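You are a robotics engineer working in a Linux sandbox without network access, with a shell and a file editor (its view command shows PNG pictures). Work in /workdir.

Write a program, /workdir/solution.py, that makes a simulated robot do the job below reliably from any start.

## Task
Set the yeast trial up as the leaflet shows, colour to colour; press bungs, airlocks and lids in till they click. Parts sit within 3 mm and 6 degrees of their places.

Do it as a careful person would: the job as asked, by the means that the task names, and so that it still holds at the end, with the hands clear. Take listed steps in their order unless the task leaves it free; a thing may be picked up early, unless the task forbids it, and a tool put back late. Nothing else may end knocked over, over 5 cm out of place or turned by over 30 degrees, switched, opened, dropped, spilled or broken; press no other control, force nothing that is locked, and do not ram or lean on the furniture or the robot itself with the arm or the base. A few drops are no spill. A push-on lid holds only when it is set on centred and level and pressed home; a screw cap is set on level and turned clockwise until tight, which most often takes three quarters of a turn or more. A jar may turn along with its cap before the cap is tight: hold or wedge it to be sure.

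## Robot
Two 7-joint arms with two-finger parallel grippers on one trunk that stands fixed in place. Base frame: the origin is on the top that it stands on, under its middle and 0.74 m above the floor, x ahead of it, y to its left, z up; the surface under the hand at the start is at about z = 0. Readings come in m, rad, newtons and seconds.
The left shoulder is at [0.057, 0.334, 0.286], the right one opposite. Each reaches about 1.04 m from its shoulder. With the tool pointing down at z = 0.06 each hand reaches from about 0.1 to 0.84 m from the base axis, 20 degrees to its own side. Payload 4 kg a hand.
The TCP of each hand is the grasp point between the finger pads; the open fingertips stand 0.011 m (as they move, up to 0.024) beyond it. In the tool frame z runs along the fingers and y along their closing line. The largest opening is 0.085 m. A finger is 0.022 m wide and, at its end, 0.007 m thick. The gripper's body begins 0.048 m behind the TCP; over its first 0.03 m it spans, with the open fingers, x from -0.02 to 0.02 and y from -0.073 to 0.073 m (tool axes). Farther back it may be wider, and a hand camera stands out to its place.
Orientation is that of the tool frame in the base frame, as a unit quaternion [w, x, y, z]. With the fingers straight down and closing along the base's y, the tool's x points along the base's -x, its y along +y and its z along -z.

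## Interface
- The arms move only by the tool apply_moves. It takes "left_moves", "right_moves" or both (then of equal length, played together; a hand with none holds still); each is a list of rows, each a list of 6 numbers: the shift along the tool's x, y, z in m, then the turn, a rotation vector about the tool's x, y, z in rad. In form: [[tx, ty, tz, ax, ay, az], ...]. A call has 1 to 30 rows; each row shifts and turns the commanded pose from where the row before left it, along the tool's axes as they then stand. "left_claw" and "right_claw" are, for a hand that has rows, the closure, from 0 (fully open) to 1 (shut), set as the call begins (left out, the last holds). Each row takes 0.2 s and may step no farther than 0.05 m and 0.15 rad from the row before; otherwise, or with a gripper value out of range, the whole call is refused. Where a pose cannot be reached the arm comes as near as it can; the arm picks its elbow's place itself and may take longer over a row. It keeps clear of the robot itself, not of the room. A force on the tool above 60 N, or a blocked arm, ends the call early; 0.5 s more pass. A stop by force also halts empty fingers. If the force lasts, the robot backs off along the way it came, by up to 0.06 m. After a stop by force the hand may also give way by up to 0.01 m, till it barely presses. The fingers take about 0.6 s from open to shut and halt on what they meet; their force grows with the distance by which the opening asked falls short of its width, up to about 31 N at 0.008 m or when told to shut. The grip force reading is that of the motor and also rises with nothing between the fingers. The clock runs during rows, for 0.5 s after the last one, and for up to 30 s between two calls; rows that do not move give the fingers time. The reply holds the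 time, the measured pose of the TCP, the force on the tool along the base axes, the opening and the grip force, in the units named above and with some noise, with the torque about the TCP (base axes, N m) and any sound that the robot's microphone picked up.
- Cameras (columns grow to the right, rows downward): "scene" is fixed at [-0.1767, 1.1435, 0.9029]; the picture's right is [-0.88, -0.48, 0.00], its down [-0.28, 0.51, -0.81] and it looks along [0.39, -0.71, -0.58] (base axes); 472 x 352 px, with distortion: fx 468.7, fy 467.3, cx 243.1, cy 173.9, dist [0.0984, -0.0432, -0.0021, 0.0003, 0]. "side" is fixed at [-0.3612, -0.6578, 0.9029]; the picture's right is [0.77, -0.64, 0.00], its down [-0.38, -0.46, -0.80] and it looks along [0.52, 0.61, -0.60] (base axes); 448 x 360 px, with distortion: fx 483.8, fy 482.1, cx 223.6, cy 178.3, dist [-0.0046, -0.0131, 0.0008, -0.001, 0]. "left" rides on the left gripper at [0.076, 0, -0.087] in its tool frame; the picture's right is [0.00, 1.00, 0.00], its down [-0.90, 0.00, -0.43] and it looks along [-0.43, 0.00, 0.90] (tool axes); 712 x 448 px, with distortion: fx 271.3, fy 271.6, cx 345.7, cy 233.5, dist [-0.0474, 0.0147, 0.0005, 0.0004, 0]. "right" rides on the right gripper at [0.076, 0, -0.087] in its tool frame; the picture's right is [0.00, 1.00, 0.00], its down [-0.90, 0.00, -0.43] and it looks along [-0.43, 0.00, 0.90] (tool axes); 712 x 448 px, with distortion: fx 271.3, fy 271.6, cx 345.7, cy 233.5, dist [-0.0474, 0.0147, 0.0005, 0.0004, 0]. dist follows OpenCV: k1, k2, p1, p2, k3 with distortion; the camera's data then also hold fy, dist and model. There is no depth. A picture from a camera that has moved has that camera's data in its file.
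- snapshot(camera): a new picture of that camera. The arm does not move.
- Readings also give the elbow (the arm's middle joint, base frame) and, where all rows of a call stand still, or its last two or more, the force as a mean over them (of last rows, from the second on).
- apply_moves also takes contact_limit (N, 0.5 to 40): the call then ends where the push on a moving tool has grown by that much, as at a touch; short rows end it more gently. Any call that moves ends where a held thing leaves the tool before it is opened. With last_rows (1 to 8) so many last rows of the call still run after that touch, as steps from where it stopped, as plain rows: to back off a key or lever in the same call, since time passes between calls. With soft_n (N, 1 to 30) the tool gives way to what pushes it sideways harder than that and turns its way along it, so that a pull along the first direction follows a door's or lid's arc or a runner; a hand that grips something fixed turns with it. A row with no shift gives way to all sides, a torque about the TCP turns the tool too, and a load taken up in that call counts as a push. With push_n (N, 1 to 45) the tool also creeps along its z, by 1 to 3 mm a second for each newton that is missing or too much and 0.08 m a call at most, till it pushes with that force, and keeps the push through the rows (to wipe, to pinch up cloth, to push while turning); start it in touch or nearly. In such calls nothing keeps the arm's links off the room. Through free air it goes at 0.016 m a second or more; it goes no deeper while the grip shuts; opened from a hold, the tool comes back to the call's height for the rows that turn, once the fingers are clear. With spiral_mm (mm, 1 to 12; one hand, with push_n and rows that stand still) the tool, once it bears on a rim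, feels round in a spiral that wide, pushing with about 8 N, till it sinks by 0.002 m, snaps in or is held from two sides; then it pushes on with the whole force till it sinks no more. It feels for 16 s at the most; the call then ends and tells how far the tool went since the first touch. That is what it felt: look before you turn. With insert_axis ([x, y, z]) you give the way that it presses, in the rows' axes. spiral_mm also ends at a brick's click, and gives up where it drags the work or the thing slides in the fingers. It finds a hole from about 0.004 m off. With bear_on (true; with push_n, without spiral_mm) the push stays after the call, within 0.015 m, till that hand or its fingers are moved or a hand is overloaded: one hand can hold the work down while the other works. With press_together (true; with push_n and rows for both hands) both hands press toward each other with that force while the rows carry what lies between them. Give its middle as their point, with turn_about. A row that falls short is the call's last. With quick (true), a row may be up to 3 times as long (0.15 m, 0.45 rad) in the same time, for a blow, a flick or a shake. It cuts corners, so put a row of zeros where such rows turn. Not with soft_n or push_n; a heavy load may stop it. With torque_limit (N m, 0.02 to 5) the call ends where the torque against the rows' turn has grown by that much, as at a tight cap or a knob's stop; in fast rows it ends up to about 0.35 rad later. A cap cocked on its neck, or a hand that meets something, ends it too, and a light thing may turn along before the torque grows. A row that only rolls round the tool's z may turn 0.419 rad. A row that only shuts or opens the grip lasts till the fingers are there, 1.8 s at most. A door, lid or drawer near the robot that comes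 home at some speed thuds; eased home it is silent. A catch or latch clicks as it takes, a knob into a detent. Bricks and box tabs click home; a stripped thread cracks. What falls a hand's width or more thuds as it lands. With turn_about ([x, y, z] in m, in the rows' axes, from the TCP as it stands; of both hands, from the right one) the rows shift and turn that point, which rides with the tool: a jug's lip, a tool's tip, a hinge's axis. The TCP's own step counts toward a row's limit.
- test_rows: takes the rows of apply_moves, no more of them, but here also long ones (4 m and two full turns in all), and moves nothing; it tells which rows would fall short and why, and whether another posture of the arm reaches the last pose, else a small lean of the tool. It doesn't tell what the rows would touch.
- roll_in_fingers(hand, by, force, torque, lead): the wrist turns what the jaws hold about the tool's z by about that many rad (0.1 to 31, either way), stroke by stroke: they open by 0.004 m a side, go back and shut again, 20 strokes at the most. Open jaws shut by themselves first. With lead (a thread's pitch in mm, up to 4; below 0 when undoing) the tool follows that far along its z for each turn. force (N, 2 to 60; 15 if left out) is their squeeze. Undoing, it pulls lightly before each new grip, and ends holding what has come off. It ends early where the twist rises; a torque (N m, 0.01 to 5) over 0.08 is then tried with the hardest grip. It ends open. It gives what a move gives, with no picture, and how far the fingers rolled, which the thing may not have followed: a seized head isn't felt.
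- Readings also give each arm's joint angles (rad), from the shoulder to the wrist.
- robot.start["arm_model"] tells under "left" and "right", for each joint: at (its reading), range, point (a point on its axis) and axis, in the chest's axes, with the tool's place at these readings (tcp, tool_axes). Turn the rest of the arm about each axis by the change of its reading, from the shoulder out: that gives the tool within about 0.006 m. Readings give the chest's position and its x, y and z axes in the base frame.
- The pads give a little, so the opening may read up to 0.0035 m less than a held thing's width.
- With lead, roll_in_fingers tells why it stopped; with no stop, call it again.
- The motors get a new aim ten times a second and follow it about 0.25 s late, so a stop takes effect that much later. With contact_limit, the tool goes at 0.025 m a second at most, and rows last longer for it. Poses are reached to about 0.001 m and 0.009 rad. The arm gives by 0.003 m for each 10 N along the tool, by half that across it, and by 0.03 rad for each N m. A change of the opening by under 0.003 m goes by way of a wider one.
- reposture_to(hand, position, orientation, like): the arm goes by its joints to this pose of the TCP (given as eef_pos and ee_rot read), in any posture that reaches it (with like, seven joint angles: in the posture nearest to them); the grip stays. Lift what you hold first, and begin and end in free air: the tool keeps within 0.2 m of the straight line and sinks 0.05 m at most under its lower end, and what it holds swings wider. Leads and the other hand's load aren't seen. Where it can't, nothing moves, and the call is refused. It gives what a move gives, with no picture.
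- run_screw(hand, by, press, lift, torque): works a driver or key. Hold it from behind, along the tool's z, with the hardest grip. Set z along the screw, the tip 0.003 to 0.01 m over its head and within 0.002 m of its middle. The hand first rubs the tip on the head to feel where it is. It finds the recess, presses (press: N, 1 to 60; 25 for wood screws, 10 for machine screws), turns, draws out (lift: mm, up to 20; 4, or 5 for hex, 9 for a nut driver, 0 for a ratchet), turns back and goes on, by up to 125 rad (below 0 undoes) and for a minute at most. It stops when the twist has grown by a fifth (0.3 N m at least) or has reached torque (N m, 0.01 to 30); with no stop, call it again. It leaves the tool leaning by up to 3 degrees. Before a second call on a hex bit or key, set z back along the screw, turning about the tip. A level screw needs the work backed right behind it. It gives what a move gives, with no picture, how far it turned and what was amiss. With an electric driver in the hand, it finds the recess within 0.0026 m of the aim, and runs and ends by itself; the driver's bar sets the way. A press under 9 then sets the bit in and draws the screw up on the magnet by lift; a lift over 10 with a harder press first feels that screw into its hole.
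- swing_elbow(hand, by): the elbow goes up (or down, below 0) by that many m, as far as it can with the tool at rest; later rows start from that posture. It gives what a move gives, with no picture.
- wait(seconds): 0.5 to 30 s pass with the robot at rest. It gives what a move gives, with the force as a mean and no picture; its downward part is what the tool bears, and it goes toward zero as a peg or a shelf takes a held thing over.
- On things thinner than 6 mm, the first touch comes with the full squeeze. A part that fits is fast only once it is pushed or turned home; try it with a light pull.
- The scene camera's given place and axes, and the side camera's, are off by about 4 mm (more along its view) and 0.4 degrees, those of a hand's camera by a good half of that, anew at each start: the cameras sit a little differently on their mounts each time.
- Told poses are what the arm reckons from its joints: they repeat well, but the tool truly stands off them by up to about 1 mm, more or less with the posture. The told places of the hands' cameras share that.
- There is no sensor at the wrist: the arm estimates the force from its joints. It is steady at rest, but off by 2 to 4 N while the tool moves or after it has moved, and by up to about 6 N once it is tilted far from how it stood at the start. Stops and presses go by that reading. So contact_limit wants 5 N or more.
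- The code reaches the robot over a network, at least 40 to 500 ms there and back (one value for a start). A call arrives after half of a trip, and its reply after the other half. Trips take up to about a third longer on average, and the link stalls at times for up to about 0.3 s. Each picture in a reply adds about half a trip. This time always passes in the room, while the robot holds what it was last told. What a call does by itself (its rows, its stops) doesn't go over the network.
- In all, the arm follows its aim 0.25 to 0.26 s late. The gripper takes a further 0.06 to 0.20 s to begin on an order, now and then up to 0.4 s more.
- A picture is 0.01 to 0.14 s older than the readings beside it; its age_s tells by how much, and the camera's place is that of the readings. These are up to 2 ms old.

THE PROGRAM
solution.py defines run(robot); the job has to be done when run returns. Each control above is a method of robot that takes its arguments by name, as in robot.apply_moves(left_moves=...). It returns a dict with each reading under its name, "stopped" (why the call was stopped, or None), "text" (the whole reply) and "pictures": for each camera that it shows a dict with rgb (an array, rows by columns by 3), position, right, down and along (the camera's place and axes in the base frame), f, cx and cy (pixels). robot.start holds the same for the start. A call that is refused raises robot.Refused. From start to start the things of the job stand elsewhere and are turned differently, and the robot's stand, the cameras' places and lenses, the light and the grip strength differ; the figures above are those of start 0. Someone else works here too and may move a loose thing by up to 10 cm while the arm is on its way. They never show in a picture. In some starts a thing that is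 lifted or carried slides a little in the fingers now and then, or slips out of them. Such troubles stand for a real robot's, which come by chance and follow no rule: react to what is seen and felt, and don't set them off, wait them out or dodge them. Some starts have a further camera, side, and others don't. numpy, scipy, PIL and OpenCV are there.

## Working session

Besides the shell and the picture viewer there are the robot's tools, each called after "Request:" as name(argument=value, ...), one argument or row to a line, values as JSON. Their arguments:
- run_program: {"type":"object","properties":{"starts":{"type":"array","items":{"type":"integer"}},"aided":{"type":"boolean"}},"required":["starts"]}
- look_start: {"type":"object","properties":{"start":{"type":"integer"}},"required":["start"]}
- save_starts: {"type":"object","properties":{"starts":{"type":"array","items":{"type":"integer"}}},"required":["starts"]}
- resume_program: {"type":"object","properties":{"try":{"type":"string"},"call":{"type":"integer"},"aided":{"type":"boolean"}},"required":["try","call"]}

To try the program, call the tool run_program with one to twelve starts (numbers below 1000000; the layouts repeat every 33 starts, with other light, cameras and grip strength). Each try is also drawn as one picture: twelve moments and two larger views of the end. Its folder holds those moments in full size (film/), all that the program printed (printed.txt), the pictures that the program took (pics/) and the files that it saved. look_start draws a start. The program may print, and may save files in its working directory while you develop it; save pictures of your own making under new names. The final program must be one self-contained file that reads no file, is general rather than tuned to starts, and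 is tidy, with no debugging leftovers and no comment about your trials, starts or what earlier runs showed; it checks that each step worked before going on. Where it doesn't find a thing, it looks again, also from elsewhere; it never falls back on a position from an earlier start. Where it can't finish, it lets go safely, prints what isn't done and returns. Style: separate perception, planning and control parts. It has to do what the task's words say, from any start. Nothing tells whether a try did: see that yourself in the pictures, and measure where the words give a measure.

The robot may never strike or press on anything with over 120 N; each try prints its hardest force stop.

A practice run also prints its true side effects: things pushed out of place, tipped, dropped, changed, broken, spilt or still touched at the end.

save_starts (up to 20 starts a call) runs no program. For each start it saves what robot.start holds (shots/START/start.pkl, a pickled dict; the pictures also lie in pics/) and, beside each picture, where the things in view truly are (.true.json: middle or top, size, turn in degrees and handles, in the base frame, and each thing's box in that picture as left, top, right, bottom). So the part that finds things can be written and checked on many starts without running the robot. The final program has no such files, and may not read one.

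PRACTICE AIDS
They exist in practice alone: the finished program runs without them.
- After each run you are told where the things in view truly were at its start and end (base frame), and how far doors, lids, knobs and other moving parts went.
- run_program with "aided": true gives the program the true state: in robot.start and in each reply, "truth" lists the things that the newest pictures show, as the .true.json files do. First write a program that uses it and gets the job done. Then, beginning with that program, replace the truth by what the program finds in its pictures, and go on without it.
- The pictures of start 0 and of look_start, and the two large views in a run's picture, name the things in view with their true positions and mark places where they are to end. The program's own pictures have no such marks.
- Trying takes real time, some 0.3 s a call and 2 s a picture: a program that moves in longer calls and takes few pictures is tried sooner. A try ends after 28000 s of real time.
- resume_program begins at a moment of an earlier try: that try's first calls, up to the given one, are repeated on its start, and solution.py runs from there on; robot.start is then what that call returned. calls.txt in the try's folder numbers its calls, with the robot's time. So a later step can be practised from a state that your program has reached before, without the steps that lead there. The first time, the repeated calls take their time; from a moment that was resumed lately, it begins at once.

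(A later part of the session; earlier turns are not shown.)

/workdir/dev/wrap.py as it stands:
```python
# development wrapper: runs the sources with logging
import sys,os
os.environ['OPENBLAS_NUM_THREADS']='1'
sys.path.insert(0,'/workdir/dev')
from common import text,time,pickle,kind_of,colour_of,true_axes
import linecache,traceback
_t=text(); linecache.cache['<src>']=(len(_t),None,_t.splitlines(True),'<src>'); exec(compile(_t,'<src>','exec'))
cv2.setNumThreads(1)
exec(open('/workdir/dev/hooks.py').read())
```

```bash
cd /workdir; wc -l src/*.py dev/hooks.py dev/wrap.py; cat src/a_geometry.py src/a2_model.py src/a3_scene.py
```

```text
   129 src/a2_model.py
    55 src/a3_scene.py
   197 src/a_geometry.py
   180 src/b1_pictures.py
   344 src/b2_finding.py
   118 src/b3_eyes.py
   121 src/c1_kinematics.py
   326 src/c2_planner.py
   204 src/d2_hands.py
   175 src/d_control.py
   194 src/e_job.py
    64 dev/hooks.py
     9 dev/wrap.py
  2116 total
"""Set up the yeast trial: bottles, bungs, airlocks, bells and lids, colour to colour.

The file has five parts: geometry and the model of the workplace, perception,
planning, control, and the job itself.  Lengths are in metres and poses are
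4 x 4 matrices in the base frame.  A part's frame has its origin at the end that
points down in the finished trial, and its z axis points to the other end.
"""
import functools
import heapq
import itertools
from dataclasses import dataclass, field

import cv2
import numpy as np

# =============================================================================
# Geometry
# =============================================================================

X, Y, Z = np.eye(3)
HANDS = ("left", "right")


def other_hand(hand):
    return HANDS[1 - HANDS.index(hand)]


def norm(v):
    return np.linalg.norm(v, axis=-1)


def unit(v):
    v = np.asarray(v, float)
    return v / np.maximum(norm(v), 1e-12)[..., None]


def dot(a, b):
    return np.sum(a * b, axis=-1)


def heading(angle):
    return np.stack([np.cos(angle), np.sin(angle), np.zeros_like(angle)], axis=-1)


def frame(origin, z=Z, x=None):
    """Pose(s) with this origin and z axis, and an x axis as near to x as can be."""
    z = unit(z)
    if x is None:
        x = np.where(np.abs(z[..., :1]) < 0.9, X, Y)
    origin, z, x = np.broadcast_arrays(np.asarray(origin, float), z, x)
    x = unit(x - z * dot(x, z)[..., None])
    pose = np.zeros(origin.shape[:-1] + (4, 4))
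    pose[..., :3, :] = np.stack([x, np.cross(z, x), z, origin], axis=-1)
    pose[..., 3, 3] = 1
    return pose


def invert(pose):
    return np.linalg.inv(pose)


def transform(pose, points):
    return points @ np.swapaxes(pose[..., :3, :3], -1, -2) + pose[..., None, :3, 3]


def shifted(pose, by):
    """The pose moved along the base axes."""
    out = np.array(pose)
    out[..., :3, 3] += by
    return out


def backed(pose, distance):
    """The pose drawn back along its own z axis."""
    return shifted(pose, -distance * pose[..., :3, 2])


def turned(pose, by, about):
    """The pose turned by a rotation vector about a point, both in the base frame."""
    rotation = rotation_matrix(by)
    out = np.array(pose)
    out[..., :3, :3] = rotation @ pose[..., :3, :3]
    out[..., :3, 3] = about + (rotation @ (pose[..., :3, 3] - about)[..., None])[..., 0]
    return out


def spins(count):
    """Evenly spaced turns about the z axis."""
    return frame(np.zeros(3), Z, heading(np.arange(count) * 2 * np.pi / count))


def rotation_matrix(vector):
    angle = norm(vector)[..., None, None]
    skew = np.cross(np.eye(3), unit(vector)[..., None, :])
    return np.eye(3) + np.sin(angle) * skew + (1 - np.cos(angle)) * skew @ skew


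def rotation_vector(r):
    v = 0.5 * np.stack([r[..., 2, 1] - r[..., 1, 2], r[..., 0, 2] - r[..., 2, 0],
                        r[..., 1, 0] - r[..., 0, 1]], axis=-1)
    return unit(v) * np.arctan2(norm(v), 0.5 * (np.trace(r, axis1=-2, axis2=-1) - 1))[..., None]


def separation(a, b):
    """Distance and angle between two poses."""
    turn = np.swapaxes(a[..., :3, :3], -1, -2) @ b[..., :3, :3]
    return norm(a[..., :3, 3] - b[..., :3, 3]), norm(rotation_vector(turn))


def angle_between(a, b):
    return np.arctan2(norm(np.cross(a, b)), dot(a, b))


def motion(old, new, point):
    """The least motion that takes a point on the z axis of one pose, and that axis, to the other's."""
    start, end = (transform(pose, point[None])[0] for pose in (old, new))
    turn = unit(np.cross(old[:3, 2], new[:3, 2])) * angle_between(old[:3, 2], new[:3, 2])
    return shifted(turned(np.eye(4), turn, start), end - start)


def line(a, b, step, turn=0.14):
    """Poses on the straight way from a (left out) to b."""
    distance, angle = separation(a, b)
    count = int(max(1, np.ceil(distance / step), np.ceil(angle / turn)))
    share = np.arange(1, count + 1)[:, None] / count
    spin = rotation_vector(a[:3, :3].T @ b[:3, :3])
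    poses = np.tile(a, (count, 1, 1))
    poses[:, :3, :3] = a[:3, :3] @ rotation_matrix(share * spin)
    poses[:, :3, 3] += share * (b[:3, 3] - a[:3, 3])
    return poses


@dataclass
class Solid:
    """A box, or a cylinder along its z axis, given by its middle and half sizes."""
    pose: np.ndarray
    half: tuple
    round: bool = False

    @classmethod
    def box(cls, pose, low, high):
        low, high = np.array(low), np.array(high)
        return cls(pose @ frame((low + high) / 2), tuple((high - low) / 2))

    @classmethod
    def rod(cls, a, b, radius):
        a, b = np.asarray(a, float), np.asarray(b, float)
        return cls(frame((a + b) / 2, b - a), (radius, radius, norm(b - a) / 2), True)

    def hull(self):
        """Points on its edges, close enough together to stand for it in a picture."""
        across, along = np.linspace(-1, 1, 9), np.linspace(-1, 1, 25)
        if self.round:
            ring = heading(np.arange(16) * np.pi / 8)
            points = (ring + along[:, None, None] * Z).reshape(-1, 3)
        else:
            points = np.array([np.roll([a, b, t], k) for a in (-1, 1) for b in (-1, 1)
                               for t in across for k in range(3)])
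        return transform(self.pose, points * self.half)

    def distance(self, points):
        local = np.abs((points - self.pose[:3, 3]) @ self.pose[:3, :3])
        if self.round:
            local[..., 0] = local[..., 1] = np.hypot(local[..., 0], local[..., 1])
        over = (local - self.half)[..., int(self.round):]
        return norm(np.maximum(over, 0)) + np.minimum(over.max(axis=-1), 0)

    def hides(self, eye, points):
        """Which of the points lie behind it, seen from the eye."""
        start = (eye - self.pose[:3, 3]) @ self.pose[:3, :3]
        ways = (points - eye) @ self.pose[:3, :3] + 1e-12
        ends = np.array([(sign * np.array(self.half) - start) / ways for sign in (-1, 1)])
        enter, leave = ends.min(axis=0).max(axis=-1), ends.max(axis=0).min(axis=-1)
        if self.round:
            square = dot(ways[:, :2], ways[:, :2])
            middle = -(ways[:, :2] @ start[:2]) / square
            chord = middle ** 2 - (start[:2] @ start[:2] - self.half[0] ** 2) / square
            chord = np.sqrt(np.maximum(chord, 0))
            enter, leave = np.maximum(enter, middle - chord), np.minimum(leave, middle + chord)
        return np.maximum(enter, 0) < np.minimum(leave, 0.99)


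def clearance(centres, radii, solids, enough=0.03):
    """Smallest gap between each set of spheres (..., k, 3) and the solids."""
    points = centres.reshape(-1, 3)
    radii = np.broadcast_to(radii, centres.shape[:-1]).ravel()
    gaps = np.full(len(points), enough)
    squares = dot(points, points)
    for solid in solids if len(points) else ():
        middle = solid.pose[:3, 3]
        reach = norm(np.array(solid.half)) + enough + radii
        near = np.flatnonzero(squares - 2 * points @ middle + middle @ middle < reach ** 2)
        if len(near):
            gaps[near] = np.minimum(gaps[near], solid.distance(points[near]) - radii[near])
    return gaps.reshape(centres.shape[:-1]).min(axis=-1)


# =============================================================================
# The parts and the workplace
# =============================================================================

COLOURS = ("red", "yellow", "blue")
STEPS = ("bottle", "bung", "airlock", "bell", "lid")
CARRIERS = {"bung": "bottle", "airlock": "bung", "bell": "airlock", "lid": "airlock"}


class Shape:
    """A body of revolution.  The profile runs from the foot to the top as (height, radius,
    surface of the next stretch) in mm; a surface is "tint", "label", "clear" or "hole"."""

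    def __init__(self, profile, blocks, seat, depth):
        self.heights, self.radii = np.array([row[:2] for row in profile], float).T / 1000
        self.surfaces = np.array([row[2] for row in profile[:-1]])
        self.length, self.radius = self.heights[-1], self.radii.max()
        self.blocks = np.array(blocks) / 1000    # cylinders around it: from, to, radius
        self.seat = seat / 1000                  # its foot over the bottle's, once it is home
        self.depth = depth / 1000                # how far it goes into what carries it
        self.normals = unit(np.stack([np.diff(self.heights), -np.diff(self.radii)], axis=1))

    def solids(self, pose):
        return [Solid.rod(*transform(pose, np.outer([low, high], Z)), radius)
                for low, high, radius in self.blocks]

    def spheres(self, pose):
        """Points around its outside, as spheres of no size."""
        ring = heading(np.arange(8) * np.pi / 4)
        points = np.vstack([radius * ring + height * Z for low, high, radius in self.blocks
                            for height in np.linspace(low, high, 2 + int((high - low) / 0.025))])
        return np.hstack([transform(pose, points), np.zeros((len(points), 1))])


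SHAPES = {
    "bottle": Shape([(0, 0, "juice"), (0, 27, "juice"), (4, 28, "juice"), (40, 28.3, "label"),
                     (74.5, 28.3, "juice"), (86, 28, "clear"), (95.5, 25.3, "clear"), (103.5, 21, "clear"),
                     (114, 16.2, "clear"), (135, 16.2, "clear"), (135, 0, "")],
                    blocks=[(0, 94, 28), (94, 108, 25), (108, 135, 16.5)], seat=0, depth=30),
    "bung": Shape([(0, 0, "tint"), (0, 10.2, "tint"), (30, 13.5, "tint"), (30, 4.3, "hole"),
                   (30, 0, "")],
                  blocks=[(0, 30, 13.5)], seat=119, depth=16),
    "airlock": Shape([(0, 0, "tint"), (0, 3.7, "tint"), (20, 3.7, "tint"), (20, 7.4, "tint"),
                      (24.5, 7.4, "tint"), (31, 16, "tint"), (37, 16, "clear"), (88, 16, "clear"),
                      (88, 0, "")],
                     blocks=[(0, 20, 4), (20, 27, 10), (27, 88, 16)], seat=129, depth=20),
    "bell": Shape([(0, 0, "clear"), (0, 9.8, "clear"), (36, 9.8, "clear"), (36, 0, "")],
                  blocks=[(0, 36, 10)], seat=166, depth=22),
    "lid": Shape([(0, 0, "tint"), (0, 18.8, "tint"), (13, 18.8, "tint"), (13, 0, "")],
                 blocks=[(0, 13, 19)], seat=207, depth=10),
}


@dataclass(eq=False)
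class Part:
    kind: str
    colour: str
    pose: np.ndarray
    placed: str = None                           # the colour of the stack that it is fitted into
    views: list = field(default_factory=list)    # pictures that show it where it now is

    @property
    def shape(self):
        return SHAPES[self.kind]

    @property
    def axis(self):
        return self.pose[:3, 2]

    @property
    def middle(self):
        return self.pose[:3, 3] + self.axis * self.shape.length / 2

    @property
    def top(self):
        return self.pose[:3, 3] + self.axis * self.shape.length

    def solids(self):
        return self.shape.solids(self.pose)


class Bench:
    """The fixed furniture, in the frame of the bottle holder: x away from the robot."""

    BOARD_TOP, HOLE_FLOOR, HOLDER_TOP = 0.012, 0.020, 0.050
    HOLE_PITCH, HOLE_RADIUS = 0.09, 0.0295
    BOARD = (-0.225, -0.43, -0.05), (0.105, 0.43, BOARD_TOP)
    TABLE = (-0.47, -0.6, -0.05), (0.33, 0.6, 0.0)

    def __init__(self, pose):
        self.pose = pose
        self.ground = Solid.box(pose, (-1, -1.5, -0.2), (0.4, 1.5, 0.0))
        self.board = Solid.box(pose, *self.BOARD)
        self.table = Solid.box(pose, *self.TABLE)
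        self.holder = Solid.box(pose, (-0.046, -0.145, 0), (0.046, 0.145, self.HOLDER_TOP))
        self.sockets = [Solid.box(pose, (0.027, y - 0.013, 0), (0.053, y + 0.013, 0.035))
                        for y in (-0.2, -0.28, -0.36)]
        leaflet = pose @ frame([0.122, 0, 0.1], [0.193, 0, 0.265], X)
        self.stand = [Solid.box(pose, (0.121, -0.237, 0.087), (0.33, 0.237, 0.104)),
                      Solid.box(pose, (0.132, 0.217, 0), (0.33, 0.233, 0.09)),
                      Solid.box(pose, (0.132, -0.233, 0), (0.33, -0.217, 0.09)),
                      Solid.box(leaflet, (-0.006, -0.237, 0.005), (0.025, 0.237, 0.345))]
        self.wall = Solid.box(pose, (0.32, -1.5, 0), (0.6, 1.5, 1.5))

    def solids(self):
        return [self.ground, self.board, self.holder, self.wall, *self.sockets, *self.stand]

    def hole(self, index):
        """Pose of a bottle that stands in a hole; they count from the left."""
        return self.pose @ frame([0, (1 - index) * self.HOLE_PITCH, self.HOLE_FLOOR])

    def height(self, points):
        """Height of the table, or the board on it, under these points."""
        return np.where(self.board.distance(points * [1, 1, 0]) < 0, self.BOARD_TOP, 0.0)


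CAMERA_POST = [Solid.rod([0, 0, 0], [0, 0, 0.055], 0.054),
               Solid.box(np.eye(4), (-0.115, -0.03, 0.05), (0.058, 0.03, 0.12)),
               Solid.rod([-0.01, 0, 0.12], [-0.2, 0, 0.75], 0.03)]

FULL_OPENING = 0.085
CAMERA_MOUNT = frame([0.0757, 0, -0.0875], [-0.4303, 0, 0.9027], Y)


def fingertip_reach(opening):
    """How far the fingertips stand beyond the TCP; the fingers close on an arc."""
    return np.sqrt(0.05715 ** 2 - (opening / 2 - 0.0051) ** 2) - 0.0322


class Scene:
    """What is known of the workplace."""

    # Until the bench is found: a layer of parts, and a leaflet that runs along the whole table.
    UNSEEN = [Solid.box(np.eye(4), (0.08, -1, -0.1), (1, 1, 0.16)),
              Solid.box(frame([0.44, 0, 0.1], [0.193, 0, 0.265], X), (0, -1, 0), (0.3, 1, 0.35)),
              Solid.box(np.eye(4), (0.66, -1.5, 0), (1, 1.5, 1.5))]

    def __init__(self):
        self.bench = None
        self.order = COLOURS    # of the holes, from the left
        self.parts = []
        self.ghosts = []        # solids to be kept clear of that are no known part

    def solids(self, but=()):
        if self.bench is None:
            return list(self.UNSEEN)
        return self.bench.solids() + self.ghosts + [solid for part in self.parts if part not in but
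                                                    for solid in part.solids()]

    def loose(self, kind=None):
        return [part for part in self.parts if not part.placed and kind in (None, part.kind)]

    def missing(self, kind):
        """The colours of the parts of this kind whose place isn't known; bells have none."""
        known = [part.colour for part in self.parts if part.kind == kind]
        return [None] * (3 - len(known)) if kind == "bell" else [colour for colour in COLOURS if colour not in known]

    def fitted(self, kind, colour):
        return next((part for part in self.parts if (part.kind, part.placed) == (kind, colour)), None)

    def carrier(self, kind, colour):
        """The part that this one is fitted into; None for a bottle."""
        return self.fitted(CARRIERS.get(kind), colour)

    def mouth(self, kind, colour):
        """The middle of the opening that takes this part."""
        if kind == "bottle":
            return self.bench.hole(self.order.index(colour))[:3, 3] + SHAPES[kind].depth * Z
        return self.carrier(kind, colour).top

    def seat(self, kind, colour):
        """Where this part is when the hand lets go of it."""
        return frame(self.mouth(kind, colour) - SHAPES[kind].depth * Z)

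    def stack(self, point):
        """The fitted parts under a point."""
        return [part for part in self.parts if part.placed and norm((part.middle - point)[:2]) < 0.03]

    def finished_stacks(self):
        """The room that the trial takes up once it is complete."""
        return [solid for index in range(3) for shape in SHAPES.values()
                for solid in shape.solids(shifted(self.bench.hole(index), shape.seat * Z))]
```

```bash
cd /workdir; cat src/d_control.py src/d2_hands.py
```

```text
# =============================================================================
# Control
# =============================================================================


class Setback(Exception):
    """A step did not go as planned; the caller looks again and tries anew."""

    def __init__(self, reason, lost=()):
        super().__init__(reason)
        self.lost = lost    # the parts that are not where they were thought to be


class Body:
    """The robot's controls in terms of poses in the base frame."""

    MAX_ROWS = 30

    def __init__(self, robot):
        self.robot = robot
        self.readings = robot.start
        self.aim = {hand: self.pose(hand) for hand in HANDS}
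        self.sounds = []

    def pose(self, hand):
        w, *vector = self.readings[hand + "_ee_rot"]
        pose = frame(self.readings[hand + "_eef_pos"])
        pose[:3, :3] = rotation_matrix(2 * np.arctan2(norm(vector), w) * unit(vector))
        return pose

    def joints(self, hand):
        return np.array(self.readings[hand + "_joint angles"])

    def opening(self, hand):
        return self.readings[hand + "_gripper_width"]

    def force(self, hand):
        return np.array(self.readings[hand + "_wrist_force"])

    def picture(self, hand):
        return self.robot.snapshot(camera=hand)["pictures"][hand]

    def _take(self, reply):
        self.readings = reply
        for text in reply["text"].splitlines():
            if text.startswith("heard:"):
                self.sounds += [word.strip() for word in text[len("heard:"):].split(",")]

    def track(self, hand, poses, opening=None, touch=None):
        """Run through the poses, one row each.  Tells whether the last one was reached."""
        options = {}
        if opening is not None:
            options[hand + "_claw"] = float(np.clip(1 - opening / FULL_OPENING, 0, 1))
        if touch is not None:
            options["contact_limit"] = touch
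        poses = np.concatenate([line(a, b, 0.048, 0.146) for a, b in zip([self.aim[hand], *poses], poses)])
        for first in range(0, len(poses), self.MAX_ROWS):
            part = np.array([self.aim[hand], *poses[first:first + self.MAX_ROWS]])
            steps = invert(part[:-1]) @ part[1:]
            rows = np.hstack([steps[:, :3, 3], rotation_vector(steps[:, :3, :3])])
            self._take(self.robot.apply_moves(**{hand + "_moves": rows.tolist()}, **options))
            distance, angle = separation(self.pose(hand), part[-1])
            if self.readings["stopped"] or distance > 0.012 or angle > 0.06:
                self.aim[hand] = self.pose(hand)
                return False
            self.aim[hand] = part[-1]
        return True

    def move(self, hand, goal, step=0.04, opening=None, touch=None):
        return self.track(hand, line(self.aim[hand], goal, step), opening, touch)

    def shift(self, hand, by, step=0.04, touch=None):
        return self.move(hand, shifted(self.aim[hand], by), step, touch=touch)

    def correct(self, hand, goal, step=0.02, touch=None):
        """Move by what separates the measured pose from the goal, which cancels sag."""
        return self.move(hand, goal @ invert(self.pose(hand)) @ self.aim[hand], step, touch=touch)

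    def grip(self, hand, opening):
        self.track(hand, [self.aim[hand]], opening)
        return self.opening(hand)

    def reposture(self, hand, pose, q):
        turn = cv2.Rodrigues(pose[:3, :3])[0].ravel()
        quaternion = np.append(np.cos(norm(turn) / 2), np.sin(norm(turn) / 2) * unit(turn))
        try:
            self._take(self.robot.reposture_to(hand=hand, position=pose[:3, 3].tolist(),
                                               orientation=quaternion.tolist(), like=q.tolist()))
        except self.robot.Refused:
            return False
        arrived = not self.readings["stopped"] and separation(self.pose(hand), pose)[0] < 0.01
        self.aim[hand] = pose if arrived else self.pose(hand)
        return arrived


class Mover:
    """Takes the hands from place to place, one at a time, around everything known."""

    def __init__(self, body, planner):
        self.body, self.planner = body, planner
        self.loads = {}    # hand: the part that it holds, and that part's pose on the tool
        self.parked = set()

    def spheres(self, hand, opening=None):
        """What rides on the tool, with the fingers as they are and as they are about to be."""
        spheres = [HAND_SPHERES, finger_spheres(self.body.opening(hand))]
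        if opening is not None:
            spheres.append(finger_spheres(opening))
        if hand in self.loads:
            part, pose = self.loads[hand]
            spheres.append(part.shape.spheres(pose))
        return np.vstack(spheres)

    def surroundings(self, hand, but=()):
        held = [part for part, _ in self.loads.values()]
        return self.planner.surroundings(hand, (*held, *but), self.body.joints(other_hand(hand)))

    def engage(self, hand):
        """Get the other arm out of this one's way."""
        if other_hand(hand) not in self.parked:
            self.park(other_hand(hand))
        self.parked.discard(hand)

    def park(self, hand):
        self.travel(hand, self.planner.parking(hand)[0])
        self.parked.add(hand)

    def travel(self, hand, goal, opening=None):
        body, planner, arm = self.body, self.planner, self.planner.arms[hand]
        solids = self.surroundings(hand)
        posture = q = body.joints(hand)
        chain = planner.route(hand, q, goal, self.spheres(hand, opening), solids)
        if chain is None:
            raise Setback("found no clear way")
        rows = []
        for pose, next_posture in chain:
            poses = [*arm.forward(planner.joint_line(hand, posture, next_posture, 0.04))[0][1:-1], pose]
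            posture, passed = next_posture, arm.follow(q, poses)
            if (passed is not None and np.abs(passed[-1] - posture).max() < 0.45
                    and planner.arm_gap(hand, passed, solids).min() > 0.004):
                rows, q = rows + poses, passed[-1]
                continue
            if (rows and not body.track(hand, rows)) or not body.reposture(hand, pose, posture):
                raise Setback("the arm was stopped on its way")
            rows, q = [], body.joints(hand)
        if (rows or opening is not None) and not body.track(hand, rows or [goal], opening):
            raise Setback("the arm was stopped on its way")

    def steady(self, hand, goal):
        """Work the measured pose onto the goal, against friction in the joints."""
        for _ in range(4):
            distance, angle = separation(self.body.pose(hand), goal)
            if distance < 0.0004 and angle < 0.012:
                break
            self.body.correct(hand, goal)

    def withdraw(self, hand):
        """If the hand is close to something, draw it back or up, whichever leads into the open."""
        pose, spheres, solids = self.body.aim[hand], self.spheres(hand), self.surroundings(hand)
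        if self.planner.hand_gap(hand, pose, spheres, solids) < 0.015:
            distances = (0.01, 0.025, 0.045, 0.07)
            ways = [np.array([shifted(pose, distance * way) for distance in distances]) for way in (Z, -pose[:3, 2])]
            self.body.track(hand, max(ways[::1 if hand in self.loads else -1],
                                      key=lambda way: self.planner.hand_gap(hand, way, spheres, solids, 0.005).sum()))

    def aim_camera(self, hand, eyes, target):
        """Bring the hand's camera to one of the eyes, facing the target.  Tells whether it could."""
        self.engage(hand)
        pose = self.planner.viewpoint(hand, self.body.joints(hand), eyes, target,
                                      self.spheres(hand, FULL_OPENING), self.surroundings(hand))
        if pose is not None:
            self.travel(hand, pose, FULL_OPENING)
        return pose is not None


class Hands:
    """The skills: taking a part, fitting it and setting it down, each under the hand's camera."""

    # For each kind: how far past its seat the tool is sent to press it home; 0 if it doesn't click.
    PRESS = {"bottle": 0, "bung": 0.003, "airlock": 0.003, "bell": 0, "lid": 0.005}

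    def __init__(self, mover, eyes):
        self.mover, self.eyes = mover, eyes
        self.body, self.planner, self.scene = mover.body, mover.planner, eyes.scene

    def _go(self, hand, goal, step=0.03, touch=None):
        if not self.body.move(hand, goal, step, touch=touch):
            self._check_grip(hand)
            raise Setback("the hand was stopped")

    def _check_grip(self, hand):
        if hand in self.mover.loads and self.body.opening(hand) < 0.0035:
            raise Setback("the part has slipped out")

    # ---- taking

    def take(self, part, transfer):
        hand, body, middle = transfer.hand, self.body, part.shape.length / 2 * Z
        opening = self.planner.widest_opening(hand, part, transfer.take, transfer.width)
        planned, tool = part.pose, transfer.take
        self.mover.engage(hand)
        self.mover.travel(hand, backed(tool, Planner.HOVER), opening)
        for back in (0.035, 0.012):
            view = self.eyes.view(hand)
            gone = self.eyes.vanished(view, [part]) + ([] if self.eyes.refit(part, view) else [part])
            if gone:
                raise Setback("a part has been moved", gone)
            tool = motion(planned, part.pose, middle) @ transfer.take
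            distance, angle = separation(tool, transfer.take)
            if distance > 0.008 or angle > 0.2:
                raise Setback("the part lies otherwise than was planned for")
            self._go(hand, backed(tool, back), 0.02 if back > 0.02 else 0.008, None if back > 0.02 else 10)
        if not body.correct(hand, tool, 0.004, touch=10):
            raise Setback("the fingers met something", [part])
        self.before_grip(part)
        width = body.grip(hand, 0)
        if not transfer.width - 0.006 < width < transfer.width + 0.004:
            body.grip(hand, opening)
            raise Setback("the fingers missed the part", [part])
        tool = body.pose(hand)
        held = invert(tool) @ part.pose
        held = frame(held[:3, 3] * [1, 0, 1], held[:3, 2] * [1, 0, 1])
        self.mover.loads[hand] = part, held
        if not body.track(hand, self.planner.way_out(hand, part, tool @ held, body.aim[hand], width)):
            self._check_grip(hand)
            raise Setback("the part won't lift")
        self._look_in_hand(hand)

    def before_grip(self, part):
        pass

    def _look_in_hand(self, hand):
        """Check that the part is still held and measure how.  Gives the view."""
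        self._check_grip(hand)
        part, held = self.mover.loads[hand]
        view = self.eyes.view(hand)
        held = self.eyes.in_hand(part, view, held)
        if held is None:
            raise Setback("the part doesn't show between the fingers")
        self.mover.loads[hand] = part, held
        part.pose = view.tool @ held
        view.occluders += part.solids()
        return view

    def _tool_for(self, hand, goal, planned):
        """The tool pose near the planned one that brings the held part to the goal."""
        return motion(planned @ self.mover.loads[hand][1], goal, np.zeros(3)) @ planned

    def _let_go(self, hand, stack=()):
        """Open the fingers and draw them off the part."""
        body = self.body
        part, held = self.mover.loads.pop(hand)
        part.pose, part.views = body.pose(hand) @ held, []
        opening = self.planner.widest_opening(hand, part, body.pose(hand), body.opening(hand) + 0.001, stack)
        body.grip(hand, opening)
        if not body.track(hand, [backed(body.aim[hand], back) for back in (0.01, 0.025, 0.05, 0.075)]):
            raise Setback("the hand was stopped as it drew back")

    # ---- setting down

    def set_down(self, part, transfer):
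        hand, body = transfer.hand, self.body
        tool = self._tool_for(hand, transfer.goal, transfer.leave)
        self.mover.travel(hand, self.planner.way_out(hand, part, transfer.goal, tool, transfer.width)[-1])
        gone = self.eyes.vanished(self._look_in_hand(hand), [part])
        if gone:
            raise Setback("a part has been moved", gone)
        tool = self._tool_for(hand, transfer.goal, transfer.leave)
        way = self.planner.way_out(hand, part, transfer.goal, tool, transfer.width)
        if not body.track(hand, way[::-1]):
            raise Setback("the hand was stopped")
        body.correct(hand, shifted(tool, -0.0005 * Z), 0.0015, touch=6)
        self._check_grip(hand)
        self._let_go(hand)
        if not self.eyes.refit(part, self.eyes.view(hand)):
            raise Setback("the part didn't stay where it was put", [part])

    # ---- fitting

    def fit(self, part, transfer, colour):
        hand, body, scene = transfer.hand, self.body, self.scene
        shape, carrier = part.shape, scene.carrier(part.kind, colour)
        above = shifted(self._tool_for(hand, scene.seat(part.kind, colour), transfer.leave), (shape.depth + 0.035) * Z)
        self.mover.travel(hand, above)
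        views = [self._look_in_hand(hand)]
        aside = self.planner.step_aside(hand, above, self.mover.spheres(hand), self.mover.surroundings(hand))
        if aside is not None:
            self._go(hand, aside)
            views.append(self._look_in_hand(hand))
        for miss in self.OFFSETS:
            mouth = self._find_mouth(part, colour, views)
            seat = frame(mouth - shape.depth * Z)
            self._go(hand, shifted(self._tool_for(hand, seat, transfer.leave), (shape.depth + 0.018) * Z))
            views = views[:2] + [self._look_in_hand(hand)]
            mouth = self._find_mouth(part, colour, views)
            across = unit(transfer.leave[:3, 1] * [1, 1, 0])
            seat = frame(mouth - shape.depth * Z + miss[0] * np.cross(across, Z) + miss[1] * across)
            if self._insert(hand, part, self._tool_for(hand, seat, transfer.leave)):
                break
            self._go(hand, shifted(self._tool_for(hand, seat, transfer.leave), (shape.depth + 0.035) * Z), 0.01)
            views = [self._look_in_hand(hand)]
        else:
            raise Setback(f"the {part.kind} won't go in")
        self._let_go(hand, scene.stack(mouth))
        part.pose, part.placed = frame(mouth * [1, 1, 0] + (Bench.HOLE_FLOOR + shape.seat) * Z), colour
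        self.check_fitted(hand, part, carrier)

    OFFSETS = np.array([(0, 0), (0, 0), (1.2, 0), (-1.2, 0), (0, 1), (0, -1), (2.4, 0), (-2.4, 0)]) / 1000

    def check_fitted(self, hand, part, carrier):
        self.eyes.support = self.eyes.refit_stack(part, [self.eyes.view(hand)])

    def _find_mouth(self, part, colour, views):
        scene = self.scene
        if part.kind == "bottle":
            holder = self.eyes.refit_holder(views, [])
            return transform(holder @ invert(scene.bench.pose), scene.mouth(part.kind, colour)[None])[0]
        carrier = scene.carrier(part.kind, colour)
        self.eyes.support = self.eyes.refit_stack(carrier, views)
        return carrier.top

    def _insert(self, hand, part, home):
        """Lower the held part till the tool is at home, and press.  Tells whether it went in."""
        body, depth, press = self.body, part.shape.depth, self.PRESS[part.kind]

        def height():
            self._check_grip(hand)
            return body.pose(hand)[2, 3] - home[2, 3]
        self._go(hand, shifted(home, (depth + 0.004) * Z), 0.006)
        self._check_grip(hand)
        self.mover.steady(hand, shifted(home, (depth + 0.004) * Z))
        self.before_probe(part)
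        body.sounds.clear()
        body.shift(hand, (depth - 0.004 - height()) * Z, 0.002)
        if height() > depth - 0.002:
            return False
        body.shift(hand, -(height() + (press or -0.002 * (part.kind == "bottle"))) * Z, 0.003, touch=22 if press else 9)
        if part.kind == "bottle":
            body.shift(hand, -0.005 * Z, 0.001, touch=6)
        for _ in range(2 if press else 0):
            if "snap" not in body.sounds and height() < 0.004:
                body.shift(hand, -0.002 * Z, 0.001)
        self.after_press(part, height())
        done = "snap" in body.sounds and "pop" not in body.sounds if press else height() < 0.004
        body.move(hand, shifted(body.aim[hand], (body.pose(hand)[2, 3] - body.aim[hand][2, 3]) * Z))
        return done

    def before_probe(self, part):
        pass

    def after_press(self, part, height):
        pass

    # ---- after a setback

    def recover(self, hand):
        """Free the hand and draw it back.  Gives the parts whose place is no longer known."""
        body = self.body
        if hand not in self.mover.loads:
            self.mover.withdraw(hand)
            return []
        part = self.mover.loads[hand][0]
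        if body.opening(hand) > 0.0035:
            for _ in range(2):
                try:
                    self.mover.withdraw(hand)
                    transfer = self.planner.unload(hand, *self.mover.loads[hand], body.opening(hand))
                    if transfer:
                        self.set_down(part, transfer)
                        return []
                except Setback:
                    if hand not in self.mover.loads or body.opening(hand) < 0.0035:
                        break
        if hand in self.mover.loads:
            part.pose = body.pose(hand) @ self.mover.loads.pop(hand)[1]
            body.grip(hand, 0.05)
        return [part]
```

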